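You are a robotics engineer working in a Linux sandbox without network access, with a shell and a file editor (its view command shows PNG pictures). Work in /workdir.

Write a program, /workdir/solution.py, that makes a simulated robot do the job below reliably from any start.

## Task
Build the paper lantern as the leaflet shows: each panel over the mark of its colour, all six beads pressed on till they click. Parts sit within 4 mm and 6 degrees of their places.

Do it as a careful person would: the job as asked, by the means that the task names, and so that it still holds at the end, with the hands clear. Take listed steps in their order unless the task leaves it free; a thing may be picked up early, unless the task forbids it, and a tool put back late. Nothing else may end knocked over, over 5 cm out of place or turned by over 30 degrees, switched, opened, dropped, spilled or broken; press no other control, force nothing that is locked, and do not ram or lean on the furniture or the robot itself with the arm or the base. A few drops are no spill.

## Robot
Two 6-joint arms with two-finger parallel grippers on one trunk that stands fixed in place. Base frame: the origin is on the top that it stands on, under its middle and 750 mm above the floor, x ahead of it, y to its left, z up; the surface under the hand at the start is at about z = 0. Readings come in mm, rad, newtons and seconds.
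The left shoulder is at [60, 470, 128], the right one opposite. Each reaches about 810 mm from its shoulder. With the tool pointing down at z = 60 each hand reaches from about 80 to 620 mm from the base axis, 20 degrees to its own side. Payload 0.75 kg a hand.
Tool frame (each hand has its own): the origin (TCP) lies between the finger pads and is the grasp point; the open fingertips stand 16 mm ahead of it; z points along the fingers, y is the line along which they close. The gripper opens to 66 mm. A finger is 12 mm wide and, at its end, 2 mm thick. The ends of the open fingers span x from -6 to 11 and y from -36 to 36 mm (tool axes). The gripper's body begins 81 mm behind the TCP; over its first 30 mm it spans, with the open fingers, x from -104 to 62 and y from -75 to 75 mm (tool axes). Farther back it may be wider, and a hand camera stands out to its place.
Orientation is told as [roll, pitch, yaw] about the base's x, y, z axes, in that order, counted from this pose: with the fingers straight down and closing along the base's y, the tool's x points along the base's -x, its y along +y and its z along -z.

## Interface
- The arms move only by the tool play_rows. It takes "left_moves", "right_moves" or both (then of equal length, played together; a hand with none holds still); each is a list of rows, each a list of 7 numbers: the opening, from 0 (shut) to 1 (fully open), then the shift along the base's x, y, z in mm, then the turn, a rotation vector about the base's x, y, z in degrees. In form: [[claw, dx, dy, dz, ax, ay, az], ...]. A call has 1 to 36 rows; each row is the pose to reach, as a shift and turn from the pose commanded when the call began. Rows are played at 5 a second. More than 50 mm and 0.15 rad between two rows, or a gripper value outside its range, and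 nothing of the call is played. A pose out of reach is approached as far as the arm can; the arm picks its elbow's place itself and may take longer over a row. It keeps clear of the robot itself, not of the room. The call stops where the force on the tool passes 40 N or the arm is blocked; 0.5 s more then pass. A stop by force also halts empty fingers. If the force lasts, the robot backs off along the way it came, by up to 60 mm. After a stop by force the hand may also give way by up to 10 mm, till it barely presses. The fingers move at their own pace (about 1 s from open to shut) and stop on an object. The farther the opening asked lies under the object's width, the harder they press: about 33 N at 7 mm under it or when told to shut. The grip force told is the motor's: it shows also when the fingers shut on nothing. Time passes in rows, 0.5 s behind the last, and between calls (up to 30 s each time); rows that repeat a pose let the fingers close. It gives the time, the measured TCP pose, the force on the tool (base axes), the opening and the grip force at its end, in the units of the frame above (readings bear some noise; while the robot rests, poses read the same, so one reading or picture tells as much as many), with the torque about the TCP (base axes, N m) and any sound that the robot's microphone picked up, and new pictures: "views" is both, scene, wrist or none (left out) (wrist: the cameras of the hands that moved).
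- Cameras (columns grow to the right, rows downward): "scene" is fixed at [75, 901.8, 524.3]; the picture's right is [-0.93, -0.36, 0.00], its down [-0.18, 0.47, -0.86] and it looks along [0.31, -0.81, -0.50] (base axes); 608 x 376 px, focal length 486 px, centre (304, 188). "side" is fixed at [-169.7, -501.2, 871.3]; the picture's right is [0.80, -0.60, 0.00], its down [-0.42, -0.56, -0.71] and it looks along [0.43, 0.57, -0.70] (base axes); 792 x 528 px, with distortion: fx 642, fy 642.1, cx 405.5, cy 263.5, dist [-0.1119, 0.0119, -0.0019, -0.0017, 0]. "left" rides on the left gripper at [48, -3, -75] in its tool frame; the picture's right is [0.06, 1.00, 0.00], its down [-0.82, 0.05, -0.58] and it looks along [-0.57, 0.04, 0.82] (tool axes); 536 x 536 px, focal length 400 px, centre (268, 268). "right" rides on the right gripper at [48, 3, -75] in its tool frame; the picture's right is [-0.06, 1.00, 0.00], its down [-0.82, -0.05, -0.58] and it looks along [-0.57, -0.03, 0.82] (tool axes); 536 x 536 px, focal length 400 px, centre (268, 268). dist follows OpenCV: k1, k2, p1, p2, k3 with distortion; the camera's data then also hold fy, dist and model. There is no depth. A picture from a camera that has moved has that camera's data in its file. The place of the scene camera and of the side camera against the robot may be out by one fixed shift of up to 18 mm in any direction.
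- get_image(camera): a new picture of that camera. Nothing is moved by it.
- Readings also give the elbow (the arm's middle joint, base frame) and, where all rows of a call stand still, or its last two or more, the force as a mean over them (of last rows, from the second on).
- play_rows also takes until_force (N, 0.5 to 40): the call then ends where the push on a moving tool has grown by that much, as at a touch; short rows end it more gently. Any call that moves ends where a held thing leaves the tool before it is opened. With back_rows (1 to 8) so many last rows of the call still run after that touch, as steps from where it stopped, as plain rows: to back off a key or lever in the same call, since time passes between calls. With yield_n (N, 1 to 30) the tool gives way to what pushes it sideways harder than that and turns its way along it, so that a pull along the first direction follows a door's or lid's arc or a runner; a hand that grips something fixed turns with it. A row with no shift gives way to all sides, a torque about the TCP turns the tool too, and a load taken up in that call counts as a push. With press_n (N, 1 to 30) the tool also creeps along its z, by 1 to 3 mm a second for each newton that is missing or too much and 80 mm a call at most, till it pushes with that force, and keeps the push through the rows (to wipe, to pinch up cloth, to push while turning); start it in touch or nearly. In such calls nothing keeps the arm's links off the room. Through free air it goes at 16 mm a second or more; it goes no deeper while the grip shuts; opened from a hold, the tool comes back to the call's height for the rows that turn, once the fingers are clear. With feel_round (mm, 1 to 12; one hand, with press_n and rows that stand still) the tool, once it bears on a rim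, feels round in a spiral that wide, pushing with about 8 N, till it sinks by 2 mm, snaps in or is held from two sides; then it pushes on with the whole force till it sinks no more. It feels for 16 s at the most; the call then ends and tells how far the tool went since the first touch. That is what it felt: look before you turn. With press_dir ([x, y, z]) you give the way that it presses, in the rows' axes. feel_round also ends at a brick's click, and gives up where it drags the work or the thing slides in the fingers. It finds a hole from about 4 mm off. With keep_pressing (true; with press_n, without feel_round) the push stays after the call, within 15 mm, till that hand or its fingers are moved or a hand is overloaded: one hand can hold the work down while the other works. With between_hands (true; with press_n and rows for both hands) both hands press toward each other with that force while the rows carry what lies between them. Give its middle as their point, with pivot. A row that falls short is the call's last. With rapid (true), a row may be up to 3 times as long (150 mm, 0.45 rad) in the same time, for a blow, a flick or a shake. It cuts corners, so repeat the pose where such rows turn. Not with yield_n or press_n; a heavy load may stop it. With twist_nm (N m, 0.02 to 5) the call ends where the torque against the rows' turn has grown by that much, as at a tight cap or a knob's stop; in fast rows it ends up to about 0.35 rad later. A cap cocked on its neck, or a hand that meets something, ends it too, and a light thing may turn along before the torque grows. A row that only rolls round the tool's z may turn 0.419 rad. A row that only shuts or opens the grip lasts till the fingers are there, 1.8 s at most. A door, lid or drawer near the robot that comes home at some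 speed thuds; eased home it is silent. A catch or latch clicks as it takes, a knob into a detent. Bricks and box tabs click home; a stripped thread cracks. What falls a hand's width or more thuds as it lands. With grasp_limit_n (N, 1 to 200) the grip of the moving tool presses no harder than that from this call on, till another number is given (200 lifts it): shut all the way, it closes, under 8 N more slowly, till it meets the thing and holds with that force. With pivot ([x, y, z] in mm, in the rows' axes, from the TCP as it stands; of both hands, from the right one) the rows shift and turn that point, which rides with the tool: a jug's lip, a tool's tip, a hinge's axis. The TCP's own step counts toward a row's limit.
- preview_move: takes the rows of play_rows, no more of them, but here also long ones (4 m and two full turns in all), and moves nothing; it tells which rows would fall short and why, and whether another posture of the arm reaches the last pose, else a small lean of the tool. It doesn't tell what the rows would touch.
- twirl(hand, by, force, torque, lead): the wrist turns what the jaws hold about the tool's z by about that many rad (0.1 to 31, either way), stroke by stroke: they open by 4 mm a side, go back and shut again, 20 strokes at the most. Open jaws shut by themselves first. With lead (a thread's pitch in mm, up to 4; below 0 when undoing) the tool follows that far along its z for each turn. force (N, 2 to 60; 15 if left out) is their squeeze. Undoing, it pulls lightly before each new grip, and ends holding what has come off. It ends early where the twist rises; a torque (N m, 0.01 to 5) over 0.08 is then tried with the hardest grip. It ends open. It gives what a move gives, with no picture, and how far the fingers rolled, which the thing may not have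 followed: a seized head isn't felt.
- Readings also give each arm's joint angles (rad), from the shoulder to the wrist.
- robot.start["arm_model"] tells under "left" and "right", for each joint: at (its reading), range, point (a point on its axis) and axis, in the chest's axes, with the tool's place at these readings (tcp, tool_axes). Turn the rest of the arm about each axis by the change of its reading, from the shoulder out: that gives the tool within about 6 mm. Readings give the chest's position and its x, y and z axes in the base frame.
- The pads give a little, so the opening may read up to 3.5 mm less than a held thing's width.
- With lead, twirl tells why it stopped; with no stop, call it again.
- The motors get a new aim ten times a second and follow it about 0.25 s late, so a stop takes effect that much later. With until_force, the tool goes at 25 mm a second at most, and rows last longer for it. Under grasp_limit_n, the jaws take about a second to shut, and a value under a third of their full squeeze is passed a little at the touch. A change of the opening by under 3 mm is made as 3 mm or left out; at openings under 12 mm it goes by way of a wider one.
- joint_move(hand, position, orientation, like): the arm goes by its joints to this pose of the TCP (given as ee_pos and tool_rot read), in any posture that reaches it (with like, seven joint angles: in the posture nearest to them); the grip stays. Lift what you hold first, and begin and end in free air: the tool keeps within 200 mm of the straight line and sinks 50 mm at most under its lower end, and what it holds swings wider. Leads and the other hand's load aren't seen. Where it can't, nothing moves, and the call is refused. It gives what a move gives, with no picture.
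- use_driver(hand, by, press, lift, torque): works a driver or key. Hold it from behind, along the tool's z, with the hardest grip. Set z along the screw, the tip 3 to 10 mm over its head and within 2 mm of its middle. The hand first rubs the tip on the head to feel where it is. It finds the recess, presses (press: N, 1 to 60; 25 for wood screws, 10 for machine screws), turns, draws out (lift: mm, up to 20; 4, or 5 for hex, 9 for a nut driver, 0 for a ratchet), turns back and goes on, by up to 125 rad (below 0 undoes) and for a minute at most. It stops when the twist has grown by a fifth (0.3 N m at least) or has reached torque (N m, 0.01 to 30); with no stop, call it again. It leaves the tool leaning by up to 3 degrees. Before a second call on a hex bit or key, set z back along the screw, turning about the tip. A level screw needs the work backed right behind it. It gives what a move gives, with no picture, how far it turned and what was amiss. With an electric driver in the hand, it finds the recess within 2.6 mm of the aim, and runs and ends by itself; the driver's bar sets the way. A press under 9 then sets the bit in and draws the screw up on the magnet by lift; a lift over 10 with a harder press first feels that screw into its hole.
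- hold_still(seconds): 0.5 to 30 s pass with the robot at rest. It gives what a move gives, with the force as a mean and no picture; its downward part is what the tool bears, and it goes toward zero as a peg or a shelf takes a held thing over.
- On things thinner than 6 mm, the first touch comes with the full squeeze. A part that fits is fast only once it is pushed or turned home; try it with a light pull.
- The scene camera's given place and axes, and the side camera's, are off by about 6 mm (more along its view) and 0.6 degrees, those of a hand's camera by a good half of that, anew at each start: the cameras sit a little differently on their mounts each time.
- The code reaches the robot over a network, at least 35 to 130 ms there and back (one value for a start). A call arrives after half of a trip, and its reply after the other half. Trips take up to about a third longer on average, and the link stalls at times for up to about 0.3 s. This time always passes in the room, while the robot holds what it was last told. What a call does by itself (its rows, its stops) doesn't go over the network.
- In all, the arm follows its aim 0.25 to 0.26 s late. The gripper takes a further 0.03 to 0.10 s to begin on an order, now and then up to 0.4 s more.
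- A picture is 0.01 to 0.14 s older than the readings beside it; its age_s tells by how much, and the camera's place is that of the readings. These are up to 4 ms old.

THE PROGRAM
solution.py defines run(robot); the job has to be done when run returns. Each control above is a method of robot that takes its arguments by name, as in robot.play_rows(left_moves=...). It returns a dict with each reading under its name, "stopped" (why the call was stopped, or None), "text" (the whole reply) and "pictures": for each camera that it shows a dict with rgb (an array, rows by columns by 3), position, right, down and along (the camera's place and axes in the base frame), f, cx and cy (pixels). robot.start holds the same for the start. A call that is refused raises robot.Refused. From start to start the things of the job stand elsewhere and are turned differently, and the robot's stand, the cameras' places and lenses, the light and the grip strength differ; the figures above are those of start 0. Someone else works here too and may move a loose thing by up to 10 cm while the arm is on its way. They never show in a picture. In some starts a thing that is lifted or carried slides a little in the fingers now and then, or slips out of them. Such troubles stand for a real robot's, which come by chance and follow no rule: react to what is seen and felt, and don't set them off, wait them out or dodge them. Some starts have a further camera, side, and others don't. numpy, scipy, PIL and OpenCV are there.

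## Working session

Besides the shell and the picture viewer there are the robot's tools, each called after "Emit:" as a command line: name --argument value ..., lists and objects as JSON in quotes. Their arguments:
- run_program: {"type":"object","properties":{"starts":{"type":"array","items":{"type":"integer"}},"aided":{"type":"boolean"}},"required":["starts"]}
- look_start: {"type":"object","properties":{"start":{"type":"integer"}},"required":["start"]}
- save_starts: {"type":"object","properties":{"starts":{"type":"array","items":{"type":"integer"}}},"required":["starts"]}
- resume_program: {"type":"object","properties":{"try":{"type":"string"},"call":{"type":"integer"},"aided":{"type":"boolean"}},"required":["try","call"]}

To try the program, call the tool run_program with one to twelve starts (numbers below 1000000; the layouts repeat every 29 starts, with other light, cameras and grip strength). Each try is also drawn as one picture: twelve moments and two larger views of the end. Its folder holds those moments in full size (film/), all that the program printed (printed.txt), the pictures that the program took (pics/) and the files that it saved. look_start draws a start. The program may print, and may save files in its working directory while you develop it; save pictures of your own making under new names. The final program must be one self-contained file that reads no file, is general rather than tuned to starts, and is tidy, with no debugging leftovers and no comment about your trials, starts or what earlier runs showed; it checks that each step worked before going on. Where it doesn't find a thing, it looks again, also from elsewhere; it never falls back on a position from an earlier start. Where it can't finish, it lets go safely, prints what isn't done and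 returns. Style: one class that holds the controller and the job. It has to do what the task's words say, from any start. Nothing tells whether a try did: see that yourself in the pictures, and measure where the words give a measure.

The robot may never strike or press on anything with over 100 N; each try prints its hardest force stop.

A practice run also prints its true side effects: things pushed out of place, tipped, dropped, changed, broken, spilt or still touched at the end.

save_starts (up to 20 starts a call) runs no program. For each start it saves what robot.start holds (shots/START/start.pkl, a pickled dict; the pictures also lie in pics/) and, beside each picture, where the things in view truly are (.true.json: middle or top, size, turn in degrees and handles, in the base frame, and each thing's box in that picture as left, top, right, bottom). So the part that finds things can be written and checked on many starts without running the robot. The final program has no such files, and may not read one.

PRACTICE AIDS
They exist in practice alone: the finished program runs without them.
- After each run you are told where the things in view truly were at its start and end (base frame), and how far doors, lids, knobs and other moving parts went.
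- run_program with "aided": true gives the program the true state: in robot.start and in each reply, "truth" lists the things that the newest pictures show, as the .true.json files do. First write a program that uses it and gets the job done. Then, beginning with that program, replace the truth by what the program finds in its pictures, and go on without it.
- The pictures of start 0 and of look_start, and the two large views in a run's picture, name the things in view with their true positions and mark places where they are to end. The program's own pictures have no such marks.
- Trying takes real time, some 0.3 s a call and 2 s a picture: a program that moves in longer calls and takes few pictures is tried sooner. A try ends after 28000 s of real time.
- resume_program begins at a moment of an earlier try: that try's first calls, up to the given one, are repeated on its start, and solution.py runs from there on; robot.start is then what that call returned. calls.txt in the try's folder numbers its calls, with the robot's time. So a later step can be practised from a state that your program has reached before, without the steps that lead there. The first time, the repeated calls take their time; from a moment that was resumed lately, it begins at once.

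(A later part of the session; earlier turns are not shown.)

Emit:
run_program --starts '[319,340,321,323,324,327,331,337,320,326,336,344]' --aided false

```text
start 319: the program ran to its end; ended at 1537 s after 889 calls; force stops 0; side effects: none; picture: runs/085_start319/film.png
truly, at the start (base frame, mm): lantern base middle [234.0, 203.0, 20.0], turned -173.0 degrees; bamboo post middle [470.0, 505.0, 90.0], turned -90.0 degrees; bamboo post middle [470.0, 430.0, 90.0], turned -90.0 degrees; bamboo post middle [470.0, 355.0, 90.0], turned -90.0 degrees; bamboo post middle [410.0, 505.0, 90.0], turned -90.0 degrees; bamboo post middle [410.0, 430.0, 90.0], turned -90.0 degrees; bamboo post middle [410.0, 355.0, 90.0], turned -90.0 degrees; battery candle middle [300.0, 439.0, 42.0], turned -79.0 degrees; lantern roof middle [239.0, -147.0, 30.0], turned 104.0 degrees; red lantern panel middle [468.0, -69.0, 84.0], turned -90.0 degrees; yellow lantern panel middle [422.0, -69.0, 84.0], turned -90.0 degrees; green lantern panel middle [376.0, -69.0, 84.0], turned -90.0 degrees; red lantern panel middle [422.0, -159.0, 84.0], turned -90.0 degrees; yellow lantern panel middle [376.0, -159.0, 84.0], turned -90.0 degrees; green lantern panel middle [468.0, -159.0, 84.0], turned -90.0 degrees; gold bead middle [358.0, 330.0, 18.0], turned 153.0 degrees
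truly, at the end (base frame, mm): lantern base middle [234.0, 203.0, 20.0], turned -173.0 degrees; bamboo post middle [185.0, 268.0, 90.0], turned -143.0 degrees; bamboo post middle [153.0, 194.0, 90.0], turned -163.0 degrees; bamboo post middle [202.0, 127.0, 90.0], turned -163.0 degrees; bamboo post middle [267.0, 278.0, 90.0], turned -123.0 degrees; bamboo post middle [316.0, 212.0, 90.0], turned -124.0 degrees; bamboo post middle [283.0, 137.0, 90.0], turned -125.0 degrees; battery candle middle [234.0, 203.0, 66.0], turned -133.0 degrees; lantern roof middle [234.0, 203.0, 174.0], turned 127.0 degrees; red lantern panel middle [226.0, 273.0, 100.0], turned 7.0 degrees; yellow lantern panel middle [168.0, 231.0, 100.0], turned -113.0 degrees; green lantern panel middle [177.0, 161.0, 100.0], turned -54.0 degrees; red lantern panel middle [243.0, 132.0, 100.0], turned 7.0 degrees; yellow lantern panel middle [299.0, 175.0, 100.0], turned -113.0 degrees; green lantern panel middle [290.0, 246.0, 100.0], turned -53.0 degrees; gold bead middle [283.0, 137.0, 170.0], turned 106.0 degrees
The lantern is built.

start 340: the program ran to its end; ended at 1564 s after 1001 calls; force stops 0; side effects: none; picture: runs/085_start340/film.png
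truly, at the start (base frame, mm): lantern base middle [266.0, 194.0, 20.0], turned 86.0 degrees; bamboo post middle [469.0, 506.0, 90.0], turned -90.0 degrees; bamboo post middle [469.0, 431.0, 90.0], turned -90.0 degrees; bamboo post middle [469.0, 356.0, 90.0], turned -90.0 degrees; bamboo post middle [409.0, 505.0, 90.0], turned -90.0 degrees; bamboo post middle [409.0, 430.0, 90.0], turned -90.0 degrees; bamboo post middle [409.0, 355.0, 90.0], turned -90.0 degrees; battery candle middle [279.0, 436.0, 42.0], turned -66.0 degrees; lantern roof middle [190.0, -152.0, 30.0], turned 167.0 degrees; red lantern panel middle [476.0, -60.0, 84.0], turned -88.0 degrees; yellow lantern panel middle [430.0, -62.0, 84.0], turned -88.0 degrees; green lantern panel middle [384.0, -64.0, 84.0], turned -88.0 degrees; red lantern panel middle [433.0, -152.0, 84.0], turned -88.0 degrees; yellow lantern panel middle [387.0, -154.0, 84.0], turned -88.0 degrees; green lantern panel middle [479.0, -150.0, 84.0], turned -88.0 degrees; gold bead middle [240.0, 382.0, 18.0], turned 43.0 degrees
truly, at the end (base frame, mm): lantern base middle [266.0, 194.0, 20.0], turned 86.0 degrees; bamboo post middle [198.0, 240.0, 90.0], turned -145.0 degrees; bamboo post middle [193.0, 158.0, 90.0], turned -162.0 degrees; bamboo post middle [261.0, 112.0, 90.0], turned -144.0 degrees; bamboo post middle [271.0, 276.0, 90.0], turned -144.0 degrees; bamboo post middle [340.0, 231.0, 90.0], turned -124.0 degrees; bamboo post middle [335.0, 148.0, 90.0], turned -123.0 degrees; battery candle middle [267.0, 194.0, 66.0], turned -122.0 degrees; lantern roof middle [266.0, 194.0, 174.0], turned -154.0 degrees; red lantern panel middle [196.0, 198.0, 100.0], turned -94.0 degrees; yellow lantern panel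 middle [306.0, 253.0, 100.0], turned -33.0 degrees; green lantern panel middle [298.0, 131.0, 100.0], turned 26.0 degrees; red lantern panel middle [337.0, 190.0, 100.0], turned -94.0 degrees; yellow lantern panel middle [228.0, 135.0, 100.0], turned -33.0 degrees; green lantern panel middle [235.0, 258.0, 100.0], turned 26.0 degrees; gold bead middle [261.0, 112.0, 170.0], turned 7.0 degrees
At 600 s: the bead is not where it was
The lantern is built.

start 321: the program ran to its end; ended at 1720 s after 852 calls; force stops 0; side effects: none; picture: runs/085_start321/film.png
truly, at the start (base frame, mm): lantern base middle [285.0, 129.0, 20.0], turned -83.0 degrees; bamboo post middle [470.0, 455.0, 90.0], turned -90.0 degrees; bamboo post middle [470.0, 380.0, 90.0], turned -90.0 degrees; bamboo post middle [470.0, 305.0, 90.0], turned -90.0 degrees; bamboo post middle [410.0, 455.0, 90.0], turned -90.0 degrees; bamboo post middle [410.0, 380.0, 90.0], turned -90.0 degrees; bamboo post middle [410.0, 305.0, 90.0], turned -90.0 degrees; battery candle middle [215.0, 424.0, 42.0], turned 81.0 degrees; lantern roof middle [184.0, -151.0, 30.0], turned -151.0 degrees; red lantern panel middle [469.0, -110.0, 84.0], turned -87.0 degrees; yellow lantern panel middle [423.0, -113.0, 84.0], turned -87.0 degrees; green lantern panel middle [377.0, -115.0, 84.0], turned -87.0 degrees; red lantern panel middle [429.0, -202.0, 84.0], turned -87.0 degrees; yellow lantern panel middle [383.0, -205.0, 84.0], turned -87.0 degrees; green lantern panel middle [475.0, -200.0, 84.0], turned -87.0 degrees; gold bead middle [272.0, 344.0, 18.0], turned -105.0 degrees
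truly, at the end (base frame, mm): lantern base middle [285.0, 129.0, 20.0], turned -84.0 degrees; bamboo post middle [276.0, 210.0, 90.0], turned -138.0 degrees; bamboo post middle [352.0, 178.0, 90.0], turned -131.0 degrees; bamboo post middle [360.0, 96.0, 90.0], turned -135.0 degrees; bamboo post middle [210.0, 161.0, 90.0], turned -155.0 degrees; bamboo post middle [219.0, 80.0, 90.0], turned -142.0 degrees; bamboo post middle [294.0, 47.0, 90.0], turned -153.0 degrees; battery candle middle [285.0, 128.0, 66.0], turned 134.0 degrees; lantern roof middle [285.0, 128.0, 174.0], turned -144.0 degrees; red lantern panel middle [214.0, 120.0, 100.0], turned -84.0 degrees; yellow lantern panel middle [314.0, 194.0, 100.0], turned -22.0 degrees; green lantern panel middle [327.0, 71.0, 100.0], turned -144.0 degrees; red lantern panel middle [356.0, 136.0, 100.0], turned -84.0 degrees; yellow lantern panel middle [257.0, 64.0, 100.0], turned -23.0 degrees; green lantern panel middle [243.0, 186.0, 100.0], turned -144.0 degrees; gold bead middle [360.0, 96.0, 170.0], turned -138.0 degrees
At 886 s: the bead is not where it was
At 957 s: no clear way
At 960 s: no clear way
At 1598 s: the fingers missed the panel
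The lantern is built.

start 323: the program ran to its end; ended at 1588 s after 1076 calls; force stops 0; side effects: none; picture: runs/085_start323/film.png
truly, at the start (base frame, mm): lantern base middle [221.0, 70.0, 20.0], turned 11.0 degrees; bamboo post middle [470.0, 455.0, 90.0], turned -90.0 degrees; bamboo post middle [470.0, 380.0, 90.0], turned -90.0 degrees; bamboo post middle [470.0, 305.0, 90.0], turned -90.0 degrees; bamboo post middle [410.0, 455.0, 90.0], turned -90.0 degrees; bamboo post middle [410.0, 380.0, 90.0], turned -90.0 degrees; bamboo post middle [410.0, 305.0, 90.0], turned -90.0 degrees; battery candle middle [210.0, 282.0, 42.0], turned -98.0 degrees; lantern roof middle [253.0, -251.0, 30.0], turned 85.0 degrees; red lantern panel middle [469.0, -122.0, 84.0], turned -89.0 degrees; yellow lantern panel middle [423.0, -122.0, 84.0], turned -89.0 degrees; green lantern panel middle [377.0, -123.0, 84.0], turned -89.0 degrees; red lantern panel middle [424.0, -212.0, 84.0], turned -89.0 degrees; yellow lantern panel middle [378.0, -213.0, 84.0], turned -89.0 degrees; green lantern panel middle [470.0, -212.0, 84.0], turned -89.0 degrees; gold bead middle [362.0, 474.0, 18.0], turned -166.0 degrees
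truly, at the end (base frame, mm): lantern base middle [221.0, 70.0, 20.0], turned 11.0 degrees; bamboo post middle [167.0, 132.0, 90.0], turned -159.0 degrees; bamboo post middle [140.0, 55.0, 90.0], turned -159.0 degrees; bamboo post middle [194.0, -7.0, 90.0], turned -158.0 degrees; bamboo post middle [248.0, 147.0, 90.0], turned -158.0 degrees; bamboo post middle [302.0, 85.0, 90.0], turned -140.0 degrees; bamboo post middle [275.0, 7.0, 90.0], turned -156.0 degrees; battery candle middle [220.0, 69.0, 66.0], turned -117.0 degrees; lantern roof middle [221.0, 70.0, 174.0], turned -109.0 degrees; red lantern panel middle [208.0, 139.0, 100.0], turned 10.0 degrees; yellow lantern panel middle [154.0, 94.0, 100.0], turned -109.0 degrees; green lantern panel middle [167.0, 24.0, 100.0], turned -50.0 degrees; red lantern panel middle [234.0, 0.0, 100.0], turned 10.0 degrees; yellow lantern panel middle [288.0, 46.0, 100.0], turned -109.0 degrees; green lantern panel middle [274.0, 117.0, 100.0], turned -49.0 degrees; gold bead middle [167.0, 132.0, 170.0], turned 138.0 degrees
At 582 s: the bead is not where it was
At 1459 s: the fingers missed the panel
At 1506 s: no clear way
The lantern is built.

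start 324: the program ran to its end; ended at 1826 s after 1467 calls; force stops 0; side effects: none; picture: runs/085_start324/film.png
truly, at the start (base frame, mm): lantern base middle [293.0, 174.0, 20.0], turned -90.0 degrees; bamboo post middle [469.0, 503.0, 90.0], turned -90.0 degrees; bamboo post middle [469.0, 428.0, 90.0], turned -90.0 degrees; bamboo post middle [468.0, 353.0, 90.0], turned -90.0 degrees; bamboo post middle [409.0, 503.0, 90.0], turned -90.0 degrees; bamboo post middle [409.0, 428.0, 90.0], turned -90.0 degrees; bamboo post middle [408.0, 353.0, 90.0], turned -90.0 degrees; battery candle middle [201.0, 425.0, 42.0], turned -18.0 degrees; lantern roof middle [226.0, -87.0, 30.0], turned -18.0 degrees; red lantern panel middle [463.0, -56.0, 84.0], turned -92.0 degrees; yellow lantern panel middle [417.0, -55.0, 84.0], turned -92.0 degrees; green lantern panel middle [371.0, -54.0, 84.0], turned -92.0 degrees; red lantern panel middle [414.0, -145.0, 84.0], turned -92.0 degrees; yellow lantern panel middle [368.0, -144.0, 84.0], turned -92.0 degrees; green lantern panel middle [460.0, -146.0, 84.0], turned -92.0 degrees; gold bead middle [242.0, 502.0, 18.0], turned 59.0 degrees
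truly, at the end (base frame, mm): lantern base middle [293.0, 174.0, 20.0], turned -90.0 degrees; bamboo post middle [222.0, 216.0, 90.0], turned -142.0 degrees; bamboo post middle [221.0, 134.0, 90.0], turned -161.0 degrees; bamboo post middle [291.0, 92.0, 90.0], turned -160.0 degrees; bamboo post middle [294.0, 256.0, 90.0], turned -140.0 degrees; bamboo post middle [364.0, 214.0, 90.0], turned -140.0 degrees; bamboo post middle [363.0, 132.0, 90.0], turned -121.0 degrees; battery candle middle [293.0, 173.0, 66.0], turned 150.0 degrees; lantern roof middle [292.0, 174.0, 174.0], turned 29.0 degrees; red lantern panel middle [221.0, 175.0, 100.0], turned -91.0 degrees; yellow lantern panel middle [329.0, 235.0, 100.0], turned -31.0 degrees; green lantern panel middle [327.0, 113.0, 100.0], turned 30.0 degrees; red lantern panel middle [363.0, 173.0, 100.0], turned -91.0 degrees; yellow lantern panel middle [256.0, 113.0, 100.0], turned -30.0 degrees; green lantern panel middle [258.0, 237.0, 100.0], turned 29.0 degrees; gold bead middle [365.0, 214.0, 170.0], turned 0.0 degrees
At 720 s: no clear way
At 735 s: no room to place the bead
At 913 s: no clear way
At 928 s: no room to place the bead
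The lantern is built.

start 327: the program ran to its end; ended at 1798 s after 1036 calls; force stops 0; side effects: none; picture: runs/085_start327/film.png
truly, at the start (base frame, mm): lantern base middle [280.0, 165.0, 20.0], turned -83.0 degrees; bamboo post middle [470.0, 505.0, 90.0], turned -90.0 degrees; bamboo post middle [470.0, 430.0, 90.0], turned -90.0 degrees; bamboo post middle [470.0, 355.0, 90.0], turned -90.0 degrees; bamboo post middle [410.0, 505.0, 90.0], turned -90.0 degrees; bamboo post middle [410.0, 430.0, 90.0], turned -90.0 degrees; bamboo post middle [410.0, 355.0, 90.0], turned -90.0 degrees; battery candle middle [256.0, 355.0, 42.0], turned -167.0 degrees; lantern roof middle [181.0, -109.0, 30.0], turned 174.0 degrees; red lantern panel middle [474.0, -77.0, 84.0], turned -93.0 degrees; yellow lantern panel middle [428.0, -75.0, 84.0], turned -93.0 degrees; green lantern panel middle [383.0, -73.0, 84.0], turned -93.0 degrees; red lantern panel middle [424.0, -165.0, 84.0], turned -93.0 degrees; yellow lantern panel middle [378.0, -163.0, 84.0], turned -93.0 degrees; green lantern panel middle [470.0, -167.0, 84.0], turned -93.0 degrees; gold bead middle [316.0, 572.0, 9.0], turned -57.0 degrees
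truly, at the end (base frame, mm): lantern base middle [280.0, 165.0, 20.0], turned -83.0 degrees; bamboo post middle [270.0, 246.0, 90.0], turned -142.0 degrees; bamboo post middle [345.0, 214.0, 90.0], turned -131.0 degrees; bamboo post middle [355.0, 132.0, 90.0], turned -133.0 degrees; bamboo post middle [204.0, 197.0, 90.0], turned -154.0 degrees; bamboo post middle [214.0, 115.0, 90.0], turned -154.0 degrees; bamboo post middle [289.0, 83.0, 90.0], turned -131.0 degrees; battery candle middle [279.0, 164.0, 66.0], turned -171.0 degrees; lantern roof middle [280.0, 165.0, 174.0], turned -143.0 degrees; red lantern panel middle [209.0, 156.0, 100.0], turned -84.0 degrees; yellow lantern panel middle [308.0, 229.0, 100.0], turned -23.0 degrees; green lantern panel middle [322.0, 107.0, 100.0], turned -144.0 degrees; red lantern panel middle [350.0, 172.0, 100.0], turned -84.0 degrees; yellow lantern panel middle [252.0, 99.0, 100.0], turned -23.0 degrees; green lantern panel middle [236.0, 221.0, 100.0], turned -143.0 degrees; gold bead middle [270.0, 246.0, 170.0], turned -133.0 degrees
At 731 s: the bead is not where it was
The lantern is built.

start 331: the program ran to its end; ended at 821 s after 740 calls; force stops 0; side effects: pl bead0 is still touched; picture: runs/085_start331/film.png
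truly, at the start (base frame, mm): lantern base middle [295.0, 192.0, 20.0], turned -88.0 degrees; bamboo post middle [470.0, 505.0, 90.0], turned -90.0 degrees; bamboo post middle [470.0, 430.0, 90.0], turned -90.0 degrees; bamboo post middle [470.0, 355.0, 90.0], turned -90.0 degrees; bamboo post middle [410.0, 505.0, 90.0], turned -90.0 degrees; bamboo post middle [410.0, 430.0, 90.0], turned -90.0 degrees; bamboo post middle [410.0, 355.0, 90.0], turned -90.0 degrees; battery candle middle [290.0, 438.0, 42.0], turned -21.0 degrees; lantern roof middle [224.0, -154.0, 30.0], turned 170.0 degrees; red lantern panel middle [481.0, -59.0, 84.0], turned -88.0 degrees; yellow lantern panel middle [435.0, -60.0, 84.0], turned -88.0 degrees; green lantern panel middle [389.0, -62.0, 84.0], turned -88.0 degrees; red lantern panel middle [438.0, -150.0, 84.0], turned -88.0 degrees; yellow lantern panel middle [392.0, -152.0, 84.0], turned -88.0 degrees; green lantern panel middle [484.0, -149.0, 84.0], turned -88.0 degrees; gold bead middle [177.0, 513.0, 9.0], turned 95.0 degrees
truly, at the end (base frame, mm): lantern base middle [295.0, 192.0, 20.0], turned -88.0 degrees; bamboo post middle [223.0, 231.0, 90.0], turned -145.0 degrees; bamboo post middle [226.0, 149.0, 90.0], turned -146.0 degrees; bamboo post middle [298.0, 110.0, 90.0], turned -137.0 degrees; bamboo post middle [293.0, 274.0, 90.0], turned -123.0 degrees; bamboo post middle [365.0, 235.0, 90.0], turned -132.0 degrees; bamboo post middle [367.0, 153.0, 90.0], turned -115.0 degrees; battery candle middle [296.0, 191.0, 66.0], turned -62.0 degrees; lantern roof middle [295.0, 192.0, 174.0], turned -148.0 degrees; red lantern panel middle [481.0, -59.0, 84.0], turned -88.0 degrees; yellow lantern panel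 middle [435.0, -60.0, 84.0], turned -88.0 degrees; green lantern panel middle [389.0, -62.0, 84.0], turned -88.0 degrees; red lantern panel middle [438.0, -150.0, 84.0], turned -88.0 degrees; yellow lantern panel middle [392.0, -152.0, 84.0], turned -88.0 degrees; green lantern panel middle [484.0, -149.0, 84.0], turned -88.0 degrees; gold bead middle [306.0, 394.0, 343.0], turned 113.0 degrees
At 486 s: out of reach
At 533 s: stopped on the way (None)
At 790 s: out of reach
At 794 s: no room to place the bead
At 797 s: no room to set the bead down
At 813 s: no room to place the bead
At 814 s: no room to set the bead down
At 816 s: no room to place the bead
At 818 s: no room to set the bead down
At 820 s: no room to place the bead
At 820 s: no room to set the bead down
Not done: the beads, the panels, the clicks

start 337: the program ran to its end; ended at 1450 s after 850 calls; force stops 0; side effects: none; picture: runs/085_start337/film.png
truly, at the start (base frame, mm): lantern base middle [240.0, 178.0, 20.0], turned 101.0 degrees; bamboo post middle [464.0, 507.0, 90.0], turned -90.0 degrees; bamboo post middle [463.0, 432.0, 90.0], turned -90.0 degrees; bamboo post middle [463.0, 357.0, 90.0], turned -90.0 degrees; bamboo post middle [404.0, 507.0, 90.0], turned -90.0 degrees; bamboo post middle [403.0, 432.0, 90.0], turned -90.0 degrees; bamboo post middle [403.0, 357.0, 90.0], turned -90.0 degrees; battery candle middle [213.0, 398.0, 42.0], turned 138.0 degrees; lantern roof middle [262.0, -93.0, 30.0], turned 5.0 degrees; red lantern panel middle [489.0, -35.0, 84.0], turned -90.0 degrees; yellow lantern panel middle [443.0, -35.0, 84.0], turned -90.0 degrees; green lantern panel middle [397.0, -35.0, 84.0], turned -90.0 degrees; red lantern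 panel middle [443.0, -125.0, 84.0], turned -90.0 degrees; yellow lantern panel middle [397.0, -125.0, 84.0], turned -90.0 degrees; green lantern panel middle [489.0, -125.0, 84.0], turned -90.0 degrees; gold bead middle [424.0, 470.0, 18.0], turned 121.0 degrees
truly, at the end (base frame, mm): lantern base middle [240.0, 178.0, 20.0], turned 101.0 degrees; bamboo post middle [224.0, 258.0, 90.0], turned -130.0 degrees; bamboo post middle [302.0, 232.0, 90.0], turned -129.0 degrees; bamboo post middle [317.0, 151.0, 90.0], turned -126.0 degrees; bamboo post middle [162.0, 204.0, 90.0], turned -150.0 degrees; bamboo post middle [178.0, 124.0, 90.0], turned -169.0 degrees; bamboo post middle [255.0, 97.0, 90.0], turned -131.0 degrees; battery candle middle [239.0, 177.0, 66.0], turned -167.0 degrees; lantern roof middle [239.0, 178.0, 174.0], turned 41.0 degrees; red lantern panel middle [170.0, 163.0, 100.0], turned -79.0 degrees; yellow lantern panel middle [263.0, 245.0, 100.0], turned -19.0 degrees; green lantern panel middle [286.0, 125.0, 100.0], turned -139.0 degrees; red lantern panel middle [309.0, 190.0, 100.0], turned -79.0 degrees; yellow lantern panel middle [217.0, 110.0, 100.0], turned -19.0 degrees; green lantern panel middle [193.0, 232.0, 100.0], turned -139.0 degrees; gold bead middle [162.0, 205.0, 170.0], turned 14.0 degrees
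The lantern is built.

start 320: the program ran to its end; ended at 1460 s after 1022 calls; force stops 0; side effects: none; picture: runs/085_start320/film.png
truly, at the start (base frame, mm): lantern base middle [231.0, 127.0, 20.0], turned 178.0 degrees; bamboo post middle [470.0, 505.0, 90.0], turned -90.0 degrees; bamboo post middle [470.0, 430.0, 90.0], turned -90.0 degrees; bamboo post middle [470.0, 355.0, 90.0], turned -90.0 degrees; bamboo post middle [410.0, 505.0, 90.0], turned -90.0 degrees; bamboo post middle [410.0, 430.0, 90.0], turned -90.0 degrees; bamboo post middle [410.0, 355.0, 90.0], turned -90.0 degrees; battery candle middle [333.0, 561.0, 37.0], turned -122.0 degrees; lantern roof middle [191.0, -90.0, 30.0], turned 175.0 degrees; red lantern panel middle [478.0, -76.0, 84.0], turned -95.0 degrees; yellow lantern panel middle [432.0, -72.0, 84.0], turned -95.0 degrees; green lantern panel middle [387.0, -68.0, 84.0], turned -95.0 degrees; red lantern panel middle [425.0, -162.0, 84.0], turned -95.0 degrees; yellow lantern panel middle [379.0, -158.0, 84.0], turned -95.0 degrees; green lantern panel middle [471.0, -166.0, 84.0], turned -95.0 degrees; gold bead middle [248.0, 447.0, 18.0], turned -172.0 degrees
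truly, at the end (base frame, mm): lantern base middle [231.0, 127.0, 20.0], turned 178.0 degrees; bamboo post middle [192.0, 199.0, 90.0], turned -151.0 degrees; bamboo post middle [149.0, 130.0, 90.0], turned -172.0 degrees; bamboo post middle [188.0, 58.0, 90.0], turned -172.0 degrees; bamboo post middle [274.0, 196.0, 90.0], turned -131.0 degrees; bamboo post middle [313.0, 124.0, 90.0], turned -135.0 degrees; bamboo post middle [270.0, 54.0, 90.0], turned -132.0 degrees; battery candle middle [231.0, 126.0, 66.0], turned 89.0 degrees; lantern roof middle [231.0, 127.0, 174.0], turned 178.0 degrees; red lantern panel middle [234.0, 198.0, 100.0], turned -3.0 degrees; yellow lantern panel middle [171.0, 164.0, 100.0], turned -121.0 degrees; green lantern panel middle [168.0, 94.0, 100.0], turned -62.0 degrees; red lantern panel middle [229.0, 56.0, 100.0], turned -3.0 degrees; yellow lantern panel middle [291.0, 89.0, 100.0], turned -122.0 degrees; green lantern panel middle [293.0, 161.0, 100.0], turned -62.0 degrees; gold bead middle [313.0, 123.0, 170.0], turned 148.0 degrees
At 406 s: the roof has slipped out of the fingers
The lantern is built.

start 326: the program ran to its end; ended at 1513 s after 810 calls; force stops 0; side effects: none; picture: runs/085_start326/film.png
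truly, at the start (base frame, mm): lantern base middle [301.0, 127.0, 20.0], turned -90.0 degrees; bamboo post middle [470.0, 455.0, 90.0], turned -90.0 degrees; bamboo post middle [470.0, 380.0, 90.0], turned -90.0 degrees; bamboo post middle [470.0, 305.0, 90.0], turned -90.0 degrees; bamboo post middle [410.0, 455.0, 90.0], turned -90.0 degrees; bamboo post middle [410.0, 380.0, 90.0], turned -90.0 degrees; bamboo post middle [410.0, 305.0, 90.0], turned -90.0 degrees; battery candle middle [332.0, 347.0, 42.0], turned 4.0 degrees; lantern roof middle [181.0, -183.0, 30.0], turned 179.0 degrees; red lantern panel middle [479.0, -115.0, 84.0], turned -92.0 degrees; yellow lantern panel middle [433.0, -113.0, 84.0], turned -92.0 degrees; green lantern panel middle [387.0, -111.0, 84.0], turned -92.0 degrees; red lantern panel middle [429.0, -203.0, 84.0], turned -92.0 degrees; yellow lantern panel middle [383.0, -201.0, 84.0], turned -92.0 degrees; green lantern panel middle [475.0, -205.0, 84.0], turned -92.0 degrees; gold bead middle [286.0, 277.0, 18.0], turned 124.0 degrees
truly, at the end (base frame, mm): lantern base middle [301.0, 127.0, 20.0], turned -90.0 degrees; bamboo post middle [230.0, 168.0, 90.0], turned -141.0 degrees; bamboo post middle [230.0, 86.0, 90.0], turned -143.0 degrees; bamboo post middle [300.0, 45.0, 90.0], turned -161.0 degrees; bamboo post middle [301.0, 209.0, 90.0], turned -140.0 degrees; bamboo post middle [372.0, 168.0, 90.0], turned -120.0 degrees; bamboo post middle [371.0, 86.0, 90.0], turned -120.0 degrees; battery candle middle [302.0, 126.0, 66.0], turned -42.0 degrees; lantern roof middle [301.0, 127.0, 174.0], turned -150.0 degrees; red lantern panel middle [229.0, 128.0, 100.0], turned -90.0 degrees; yellow lantern panel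 middle [336.0, 188.0, 100.0], turned -30.0 degrees; green lantern panel middle [336.0, 66.0, 100.0], turned 31.0 degrees; red lantern panel middle [372.0, 127.0, 100.0], turned -91.0 degrees; yellow lantern panel middle [265.0, 66.0, 100.0], turned -30.0 degrees; green lantern panel middle [265.0, 190.0, 100.0], turned 30.0 degrees; gold bead middle [371.0, 86.0, 170.0], turned 96.0 degrees
At 1392 s: the fingers missed the panel
The lantern is built.

start 336: the program ran to its end; ended at 1400 s after 948 calls; force stops 0; side effects: none; picture: runs/085_start336/film.png
truly, at the start (base frame, mm): lantern base middle [218.0, 223.0, 20.0], turned -104.0 degrees; bamboo post middle [462.0, 553.0, 90.0], turned -92.0 degrees; bamboo post middle [460.0, 479.0, 90.0], turned -92.0 degrees; bamboo post middle [458.0, 404.0, 90.0], turned -92.0 degrees; bamboo post middle [403.0, 555.0, 90.0], turned -92.0 degrees; bamboo post middle [400.0, 480.0, 90.0], turned -92.0 degrees; bamboo post middle [398.0, 405.0, 90.0], turned -92.0 degrees; battery candle middle [282.0, 654.0, 19.0], turned -175.0 degrees; lantern roof middle [207.0, -63.0, 30.0], turned -98.0 degrees; red lantern panel middle [483.0, -14.0, 84.0], turned -92.0 degrees; yellow lantern panel middle [437.0, -13.0, 84.0], turned -92.0 degrees; green lantern panel middle [391.0, -12.0, 84.0], turned -92.0 degrees; red lantern panel middle [434.0, -103.0, 84.0], turned -92.0 degrees; yellow lantern panel middle [388.0, -102.0, 84.0], turned -92.0 degrees; green lantern panel middle [480.0, -104.0, 84.0], turned -92.0 degrees; gold bead middle [223.0, 396.0, 18.0], turned 102.0 degrees
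truly, at the end (base frame, mm): lantern base middle [218.0, 223.0, 20.0], turned -104.0 degrees; bamboo post middle [159.0, 279.0, 90.0], turned -174.0 degrees; bamboo post middle [139.0, 200.0, 90.0], turned -174.0 degrees; bamboo post middle [199.0, 143.0, 90.0], turned -134.0 degrees; bamboo post middle [238.0, 302.0, 90.0], turned -154.0 degrees; bamboo post middle [297.0, 245.0, 90.0], turned -134.0 degrees; bamboo post middle [277.0, 166.0, 90.0], turned -133.0 degrees; battery candle middle [219.0, 223.0, 66.0], turned -56.0 degrees; lantern roof middle [218.0, 223.0, 174.0], turned -104.0 degrees; red lantern panel middle [149.0, 239.0, 100.0], turned -105.0 degrees; yellow lantern panel middle [267.0, 274.0, 100.0], turned -43.0 degrees; green lantern panel middle [238.0, 154.0, 100.0], turned 16.0 degrees; red lantern panel middle [287.0, 205.0, 100.0], turned -104.0 degrees; yellow lantern panel middle [169.0, 171.0, 100.0], turned -43.0 degrees; green lantern panel middle [199.0, 291.0, 100.0], turned 17.0 degrees; gold bead middle [277.0, 166.0, 170.0], turned 87.0 degrees
The lantern is built.

start 344: the program ran to its end; ended at 1364 s after 695 calls; force stops 0; side effects: none; picture: runs/085_start344/film.png
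truly, at the start (base frame, mm): lantern base middle [225.0, 229.0, 20.0], turned -168.0 degrees; bamboo post middle [470.0, 555.0, 90.0], turned -90.0 degrees; bamboo post middle [470.0, 480.0, 90.0], turned -90.0 degrees; bamboo post middle [470.0, 405.0, 90.0], turned -90.0 degrees; bamboo post middle [410.0, 555.0, 90.0], turned -90.0 degrees; bamboo post middle [410.0, 480.0, 90.0], turned -90.0 degrees; bamboo post middle [410.0, 405.0, 90.0], turned -90.0 degrees; battery candle middle [254.0, 614.0, 37.0], turned 103.0 degrees; lantern roof middle [225.0, -105.0, 30.0], turned 31.0 degrees; red lantern panel middle [462.0, 1.0, 84.0], turned -84.0 degrees; yellow lantern panel middle [416.0, -3.0, 84.0], turned -84.0 degrees; green lantern panel middle [370.0, -8.0, 84.0], turned -84.0 degrees; red lantern panel middle [425.0, -93.0, 84.0], turned -84.0 degrees; yellow lantern panel middle [379.0, -97.0, 84.0], turned -84.0 degrees; green lantern panel middle [471.0, -88.0, 84.0], turned -84.0 degrees; gold bead middle [312.0, 615.0, 10.0], turned -71.0 degrees
truly, at the end (base frame, mm): lantern base middle [225.0, 229.0, 20.0], turned -168.0 degrees; bamboo post middle [170.0, 289.0, 90.0], turned -158.0 degrees; bamboo post middle [144.0, 212.0, 90.0], turned -168.0 degrees; bamboo post middle [199.0, 150.0, 90.0], turned -158.0 degrees; bamboo post middle [250.0, 307.0, 90.0], turned -138.0 degrees; bamboo post middle [305.0, 246.0, 90.0], turned -138.0 degrees; bamboo post middle [279.0, 167.0, 90.0], turned -128.0 degrees; battery candle middle [225.0, 228.0, 66.0], turned -16.0 degrees; lantern roof middle [224.0, 229.0, 174.0], turned 72.0 degrees; red lantern panel middle [210.0, 298.0, 100.0], turned 11.0 degrees; yellow lantern panel middle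 [157.0, 250.0, 100.0], turned -107.0 degrees; green lantern panel middle [172.0, 182.0, 100.0], turned -48.0 degrees; red lantern panel middle [240.0, 160.0, 100.0], turned 11.0 degrees; yellow lantern panel middle [292.0, 206.0, 100.0], turned -107.0 degrees; green lantern panel middle [277.0, 276.0, 100.0], turned -48.0 degrees; gold bead middle [170.0, 290.0, 170.0], turned -172.0 degrees
At 918 s: no clear way
The lantern is built.
```

View /workdir/runs/085_start331/film.png

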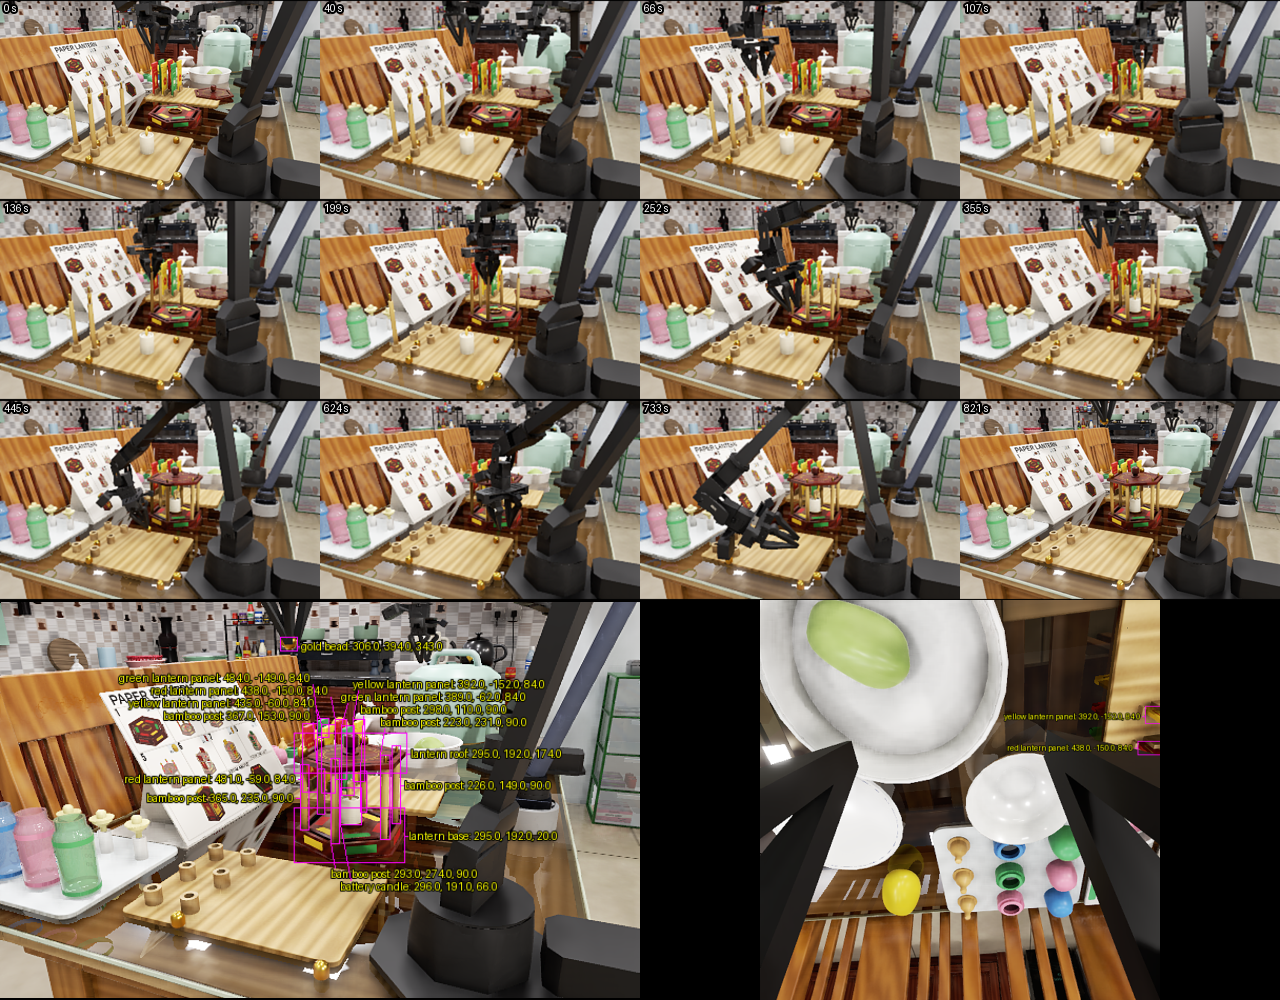

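```bash
cd /workdir && sed -n 740,1130p solution.py
```

```text
class LanternBuilder:
    """The controller and the job. A RuntimeError says that the step under way has failed."""

    def __init__(self, robot):
        self.robot, self.reply = robot, robot.start
        self.troubles = (RuntimeError, ValueError, cv2.error, robot.Refused)
        chest = np.array(robot.start["chest position"], float)
        self.arms = []
        for name in ("left", "right"):
            model = robot.start["arm_model"][name]
            zero = np.array(model["at"])[JOINTS]
            self.arms.append(Record(
                name=name, zero=zero, q=zero, limits=np.array(model["range"])[JOINTS],
                axes=unit(np.array(model["axis"])[JOINTS]), points=np.array(model["point"])[JOINTS] + chest,
                home=pose(Rotation.from_matrix(np.transpose(model["tool_axes"])).as_matrix(),
                          model["tcp"] + chest),
                # What calibration finds: joint offsets and the stand's and the camera's true places.
                offsets=np.zeros(6), stand=np.eye(4), mount=np.eye(4), lens=None,
                # The command differs from the posture by a sag and by a lead within the dead band.
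                command=zero, sag=np.zeros(6), lead=np.zeros(6),
                claw=1.0, opening=OPENING, held=None, hold=None, pinch=None))
        self.left, self.right = self.arms
        self.clicks = 0
        self.read(robot.start)
        self.parts = [self.new_part("foot", pose(None, self.shoulder(arm) * (1, 1, 0))) for arm in self.arms]
        self.add_part("pole", pose(None, 200 * UP))
        self.base, self.roof, self.board, self.colours = None, None, None, None
        self.marks, self.sightings, self.calibrated = [], [], False
        self.failures, self.doubted, self.decoys, self.fell = 0, False, [], np.zeros(3)
        self.random = np.random.default_rng(0)
        self.floors = dict.fromkeys(AREAS, 175.0)

    @staticmethod
    def new_part(kind, frame, colour=None):
        """A part; origin is where it was taken from and, once it is built in, seat is its pose on the base."""
        return Record(kind=kind, shape=SHAPES[kind], pinch=KINDS.get(kind), colour=colour,
                      frame=frame, origin=frame, seat=None, mark=None, faint=False)

    def add_part(self, kind, frame, colour=None):
        self.parts.append(self.new_part(kind, frame, colour))
        return self.parts[-1]

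    def other(self, arm):
        return self.right if arm is self.left else self.left

    def loose(self, kind):
        return [part for part in self.parts if part.kind == kind and part.seat is None]

    def seated(self, kind):
        return [part for part in self.parts if part.kind == kind and part.seat is not None]

    def forget(self, parts):
        self.parts = [part for part in self.parts if not any(part is other for other in parts)]

    def lose(self, part):
        """Notes that a part has to be found again, beginning where it was last."""
        self.fell, part.seat = part.frame[:3, 3], None
        if part is not self.roof:
            self.forget([part])

    # ------------------------------------------------------------ kinematics

    @staticmethod
    def chain(arm, q):
        """The tool's pose as the motors tell it, its Jacobian and the joints' places."""
        rot, shift = np.eye(3), np.zeros(3)
        axes, points = np.zeros((6, 3)), np.zeros((6, 3))
        for k, (axis, point, angle) in enumerate(zip(arm.axes, arm.points, q - arm.zero)):
            axes[k], points[k] = rot @ axis, rot @ point + shift
            rot = rot @ rotation(axis * angle)
            shift = points[k] - rot @ point
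        frame = pose(rot, shift) @ arm.home
        return frame, np.vstack([axes.T, np.cross(axes, frame[:3, 3] - points).T]), points

    def solve(self, arm, target, q):
        """The joint angles near q that read as this pose, or None."""
        for _ in range(25):
            frame, jacobian, _ = self.chain(arm, q)
            error = gap(frame, target) * (200, 200, 200, 1, 1, 1)
            if np.abs(error).max() < 0.01:
                return q
            jacobian[:3] *= 200
            step = np.linalg.solve(jacobian.T @ jacobian + 4 * np.eye(6), jacobian.T @ error)
            q = q + step * min(1.0, 0.5 / np.abs(step).max())
        return None

    def tool(self, arm, q=None):
        """Where the tool truly is."""
        return arm.stand @ self.chain(arm, (arm.q if q is None else q) + arm.offsets)[0]

    def camera(self, arm, q=None):
        return self.tool(arm, q) @ arm.lens @ arm.mount

    @staticmethod
    def shoulder(arm):
        return arm.points[1]

    def bearing(self, arm, pos):
        away = pos[:2] - self.shoulder(arm)[:2]
        return np.arctan2(away[1], away[0])

    def posture(self, arm, target, near=None, spare=1.0):
        """Joint angles that truly put the tool at the target, with some spare to all limits."""
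        wrist = target[:3, 3] - 200 * target[:3, 2]
        if np.linalg.norm(wrist - self.shoulder(arm)) > 602 - 10 * spare:
            return None
        if near is None:
            near = np.array([self.bearing(arm, wrist) * arm.axes[0, 2], 0.0, 1.6, 0.0, 1.5, 0.0])
            near[5] = rotvec(inverse(self.chain(arm, near)[0]) @ target)[2]
            near[5] *= np.sign(arm.axes[5] @ arm.home[:3, 2])
        q = self.solve(arm, inverse(arm.stand) @ target, near + arm.offsets)
        if q is None:
            return None
        q = q - arm.offsets
        q[5] = wrap(q[5])
        room = np.minimum(q - arm.limits[:, 0], arm.limits[:, 1] - q).min()
        return q if min(room, q[4] - 0.25, q[2] - 0.25) > 0.02 + 0.08 * spare else None

    def line(self, arm, target, start=None, step=12.0):
        """Postures along the straight way to the target, or None if it leaves the arm's reach."""
        q = arm.q if start is None else start
        first = self.tool(arm, q)
        way = gap(first, target)
        count = int(max(np.linalg.norm(way[3:]), np.linalg.norm(way[:3]) * 250) / step) + 1
        path = []
        for k in range(1, count + 1):
            before, q = q, self.posture(arm, nudged(first, way * k / count), q, spare=0.0)
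            if q is None or np.abs(q - before).max() > 1.0:
                return None
            path.append(q)
        return path

    def swing(self, arm, start, end, step=34.0):
        """Postures along the straight way in joint space."""
        frames = [self.chain(arm, q)[0] for q in np.linspace(start, end, 6)]
        speeds = np.array([gap(a, b) for a, b in zip(frames, frames[1:])]) * 5
        length = max(np.linalg.norm(speeds[:, 3:], axis=1).max(),
                     np.linalg.norm(speeds[:, :3], axis=1).max() * 320)
        return list(np.linspace(start, end, int(length / step) + 2)[1:])

    # ------------------------------------------------------------ keeping clear

    def balls(self, arm, q, opening=None, loaded=True):
        """Balls that fill the hand, what it holds and the forearm."""
        frame, _, joints = self.chain(arm, q + arm.offsets)
        balls = hand_balls(round(arm.opening if opening is None else opening))
        if loaded and arm.held:
            balls = np.vstack([balls, placed_balls(SKINS[arm.held.kind], arm.hold)])
        forearm = np.c_[np.linspace(joints[4], joints[2], 8), np.full(8, 30.0)]
        return placed_balls(np.vstack([placed_balls(balls, frame), forearm]), arm.stand)

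    def room(self, arm, balls, ignore=()):
        """Each ball's distance from the table, the parts and the other arm."""
        points, free = balls[:, :3], balls[:, 2]
        low, high = points.min(0) - 220, points.max(0) + 220
        for part in self.parts:
            near = (low < part.frame[:3, 3]).all() and (part.frame[:3, 3] < high).all()
            if near and not any(part is other for other in (*ignore, self.left.held, self.right.held)):
                free = np.minimum(free, distance(part.shape, part.frame, points))
        other = self.other(arm)
        theirs = self.balls(other, other.q, loaded=not any(other.held is part for part in ignore))
        theirs = theirs[((low + 120 < theirs[:, :3]) & (theirs[:, :3] < high - 120)).all(1)]
        if len(theirs):
            free = np.minimum(free, (cdist(points, theirs[:, :3]) - theirs[:, 3]).min(1))
        return free - balls[:, 3]

    @staticmethod
    def leeway(balls):
        """Each ball's distance from the leaflet's stand ahead and from the things to the right of the work."""
        x, y, z, radius = balls.T
        ahead = np.maximum(530 - x, 0.7 * (z - 140 - np.maximum(x - 530, 0)))
        return np.minimum(ahead, np.maximum(y + 300, z - 120)) - radius

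    def headroom(self, balls):
        """Each ball's distance from the space in which unknown things may stand."""
        _, y, z, radius = balls.T
        free = np.min([np.maximum(np.maximum(low - y, y - high), z - self.floors[area])
                       for area, (low, high) in AREAS.items()], 0)
        if self.base:
            free = np.maximum(free, 120 - np.linalg.norm(balls[:, :2] - self.base.frame[:2, 3], axis=1))
        return free - radius

    def clearances(self, arm, q):
        balls = self.balls(arm, q)
        return np.array([self.room(arm, balls).min(), self.leeway(balls).min(), self.headroom(balls).min()])

    def allowed(self, arm, path, opening, margin=2):
        """Whether the robot lets the arm take these postures; it is asked about those near its foot."""
        shoulder = self.shoulder(arm)
        balls = np.vstack([placed_balls(hand_balls(round(opening)), self.tool(arm, q)) for q in path])
        if (np.linalg.norm(balls[:, :2] - shoulder[:2], axis=1) - balls[:, 3] > 135)[balls[:, 2] < 260].all():
            return True
        run_up = self.swing(arm, arm.q, path[0], 120.0)[-12:-1]
        frames = [self.chain(arm, q + arm.sag)[0] for q in run_up + path[::-1][::len(path) // 25 + 1][::-1]]
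        frames = [shifted(frame, -margin * level(self.bearing(arm, frame[:3, 3]))) for frame in frames]
        reply = self.listen(self.robot.preview_move(**self.rows(arm, frames, opening / OPENING)))
        short = re.search(r"fall short: row (\d+, )*(\d+)", reply["text"])
        return int(short[2]) <= len(run_up) if short else "fall short" not in reply["text"]

    def vias(self, arm, frames, count):
        """Postures above two poses, and so many more at random around them."""
        steps = [(UP * lift - pull * level(self.bearing(arm, frame[:3, 3])), frame)
                 for frame in frames for lift, pull in itertools.product((40, 100, 170, 240), (0, 80, -60))]
        for k in range(count):
            frame, turn = frames[k % 2], gap(frames[k % 2], frames[1 - k % 2]) * (1, 1, 1, 0, 0, 0)
            shift = self.random.uniform((-120, -120, 10), (120, 120, 280)) * self.random.uniform(0.2, 1)
            steps.append((shift, nudged(frame, turn * max(self.random.uniform(-1, 1), 0))))
        return [q for q in (self.posture(arm, shifted(frame, shift), spare=0.3) for shift, frame in steps)
                if q is not None]

    def route(self, arm, target, least=0.0, effort=4):
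        """A clear way to the target, or None. The room that is asked for grows away from its ends;
        the narrower the way, the shorter its steps."""
        end, opening = self.posture(arm, target), max(arm.claw * OPENING, 20)
        if end is None or self.clearances(arm, end).min() < least or not self.allowed(arm, [end], opening):
            return None
        ends = [(self.tool(arm, q), self.clearances(arm, q) - 2) for q in (arm.q, end)]

        def is_clear(q):
            tool = self.tool(arm, q)
            need = np.min([room + np.array([slope, slope, 0.4]) * apart(tool, frame) for frame, room in ends], 0)
            return (self.clearances(arm, q) >= np.minimum(need, margin)).all()

        for count, margin, slope, step in ((None, 20, 0.25, 34), (0, 20, 0.25, 34), (60, 16, 0.15, 24),
                                           (200, 10, 0.05, 12))[:effort]:
            vias = [] if count is None else self.vias(arm, [frame for frame, _ in ends], count)
            legs = self.shortest(arm, np.array([arm.q, end] + list(filter(is_clear, vias))), is_clear, opening)
            if legs:
                return [q for start, stop in legs for q in self.swing(arm, start, stop, step) + [stop]][:-1]
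        return None

    def shortest(self, arm, nodes, is_clear, opening):
        """The legs of the shortest clear way from the first of these postures to the second, or None."""
        costs, free, refusals = cdist(nodes * REACH, nodes * REACH) + 40, set(), 0
        for _ in range(300):
            before = dijkstra(costs, indices=1, return_predecessors=True)[1]
            if before[0] < 0 or refusals > 5:
                break
            edges = [(0, before[0])]
            while edges[-1][1] != 1:
                edges.append((edges[-1][1], before[edges[-1][1]]))
            for edge in (edge for edge in edges if edge not in free):
                path = self.swing(arm, *nodes[list(edge)], 16.0)
                clear = all(map(is_clear, path[2:-1:4] + path[:-1:4] + path[1:-1:2]))
                if not (clear and self.allowed(arm, path, opening)):
                    costs[edge] = costs[edge[::-1]] = 0
                    refusals += clear
                    break
                free.add(edge)
            else:
                return [nodes[list(edge)] for edge in edges]
        return None

    # ------------------------------------------------------------ motion

    def listen(self, reply):
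        """Counts the beads that are fast: one snaps as it goes home and pops as it comes loose."""
        heard = "".join(line for line in reply["text"].splitlines() if line.startswith("heard"))
        self.clicks += heard.count("snap") - heard.count("pop")
        return reply

    def read(self, reply):
        self.reply = reply
        self.listen(reply)
        for arm in self.arms:
            rot = Rotation.from_euler("xyz", reply[arm.name + "_tool_rot"]).as_matrix()
            frame = pose(rot @ np.diag([-1.0, 1.0, -1.0]), reply[arm.name + "_ee_pos"])
            angles = np.array(reply[arm.name + "_joint angles"])[JOINTS]
            q = self.solve(arm, frame, angles)
            arm.q, arm.opening = angles if q is None else q, reply[arm.name + "_opening"]
            if arm.held:
                arm.held.frame = self.tool(arm) @ arm.hold

    def rows(self, arm, frames, claw):
        steps = [gap(self.chain(arm, arm.command)[0], frame) for frame in frames]
        return {arm.name + "_moves": [[claw, *step[3:].tolist(), *np.degrees(step[:3]).tolist()] for step in steps]}

    def send(self, arm, commands):
        """Plays joint commands as rows; False if the robot stopped them or fell short of them."""
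        while commands:
            frames = [self.chain(arm, q)[0] for q in commands[:36]]
            self.read(self.robot.play_rows(**self.rows(arm, frames, arm.claw)))
            short = re.search(r"row (\d+):.*short by ([\d.]+) mm", self.reply["text"])
            played = int(short[1]) if short else len(frames)
            arm.command, commands = commands[played - 1], commands[played:]
            if self.reply["stopped"]:
                arm.command, arm.lead = arm.q + arm.sag, np.zeros(6)
            self.check_grip(arm)
            if self.reply["stopped"] or (short and float(short[2]) > 1):
                return False
        return True

    def check_grip(self, arm):
        """Notes it if the hand has lost what it held."""
        if arm.held and (arm.opening < 0.4 * arm.pinch.width or "left the tool" in str(self.reply["stopped"])):
            part, arm.held = arm.held, None
            if part is not self.other(arm).held:
                self.lose(part)
                part.frame = yawed(yaw_of(part.frame), (*self.fell[:2], BOARD_TOP))
            raise RuntimeError(f"the {part.kind} has slipped out of the fingers")

    def follow(self, arm, path, touching=False):
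        """Takes the arm through these postures, leading each joint by its dead band."""
        before, commands = arm.q, []
        for q in path:
            arm.lead = np.clip(arm.lead + 6 * (q - before), -BAND, BAND)
            commands.append(q + arm.sag + arm.lead)
            before = q
        commands = self.swing(arm, arm.command, commands[0], 42.0) + commands[1:] + commands[-1:]
        done = self.send(arm, commands)
        if not touching:
            self.take_up_slack(arm)
        return done

    @staticmethod
    def take_up_slack(arm):
        """Learns the sag in free air. More than a joint can sag means that the command was not as reckoned."""
        arm.lead = np.clip(arm.command - arm.q - arm.sag, -BAND, BAND)
        arm.sag = np.clip(arm.command - arm.q - arm.lead, -SAG, SAG)
        arm.command = arm.q + arm.sag + arm.lead

    def travel(self, arm, path):
        if path is None:
            raise RuntimeError("no clear way")
        self.follow(arm, path)
        if self.reply["stopped"] or apart(self.tool(arm), self.tool(arm, path[-1])) > 25:
            raise RuntimeError(f"stopped on the way ({self.reply['stopped']})")

    def go(self, arm, target):
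        self.travel(arm, self.route(arm, target))

    def slide(self, arm, target, step=12.0, touching=False):
        """Moves straight to the target."""
        path = self.line(arm, target, step=step)
        if path is None:
            raise RuntimeError("out of reach")
        return self.follow(arm, path, touching)

    def settle(self, arm, target, way, point=(0, 0, 0), within=0.6):
        """Comes to the target along the way, again and again till the tool's point is on that line."""
        goal = self.posture(arm, target, arm.q, spare=0.0)
        back = self.posture(arm, shifted(target, -12 * way), arm.q, spare=0.0)
        if goal is None or back is None:
            raise RuntimeError("out of reach")
        back = back - goal
        back = np.where(back < 0, -1, 1) * np.maximum(np.abs(back), 2.5 * BAND)
        command = goal + arm.sag - np.sign(back) * BAND
        for attempt in range(7):
            self.send(arm, self.swing(arm, arm.command, command + back)
                      + [command + back * share for share in (1, 0.5, 0, 0)])
            if self.reply["stopped"]:
                raise RuntimeError("the hand has met something")
            error = apply(self.tool(arm), point) - apply(target, point)
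            turn = np.linalg.norm(gap(self.tool(arm), target)[:3])
            miss = max(np.linalg.norm(np.cross(error, way)), abs(error @ way) / 3, 50 * turn)
            if miss < within * (1 + 0.12 * attempt):
                break
            command = command + (0.6 if attempt else 0.9) * np.clip(goal - arm.q, -0.03, 0.03)
        arm.lead = -np.sign(back) * BAND
        arm.sag = arm.command - arm.q - arm.lead
        return miss

    def grip(self, arm, width):
        """Sets the fingers to this width and gives the opening that they came to."""
        arm.claw = float(np.clip(width / OPENING, 0, 1))
        self.send(arm, [arm.command] * 3)
        return arm.opening

    # ------------------------------------------------------------ looking

    def look(self, arm):
        picture = self.listen(self.robot.get_image(camera=arm.name))["pictures"][arm.name]
        axes = np.c_[picture["right"], picture["down"], picture["along"]]
        frame = pose(Rotation.from_matrix(axes).as_matrix(), picture["position"])
        if arm.lens is None:
            arm.lens = inverse(self.chain(arm, arm.q)[0]) @ frame
        q = self.solve(arm, frame @ inverse(arm.lens), arm.q)
        if q is not None:
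            arm.q = q
        view = {"arm": arm, "q": arm.q, "cam": self.camera(arm), "f": picture["f"],
                "middle": np.array([picture["cx"], picture["cy"]]) - 0.5,
                "soft": cv2.GaussianBlur(np.asarray(picture["rgb"], np.float32), (0, 0), 0.7)}
        view["free"] = np.zeros(view["soft"].shape[:2], np.uint8)
        view["free"][3:-3, 3:-3] = 1
        for side in (1, -1):
            finger = apply(self.tool(arm), (FINGER + (0, arm.opening / 2, 0)) * (1, side, 1))
            cv2.fillConvexPoly(view["free"], cv2.convexHull(project(view, finger).astype(np.int32)), 0)
        return view

    @staticmethod
    def viewpoint(arm, target, distance, heading, slant, roll=0.0, rise=0.12):
```

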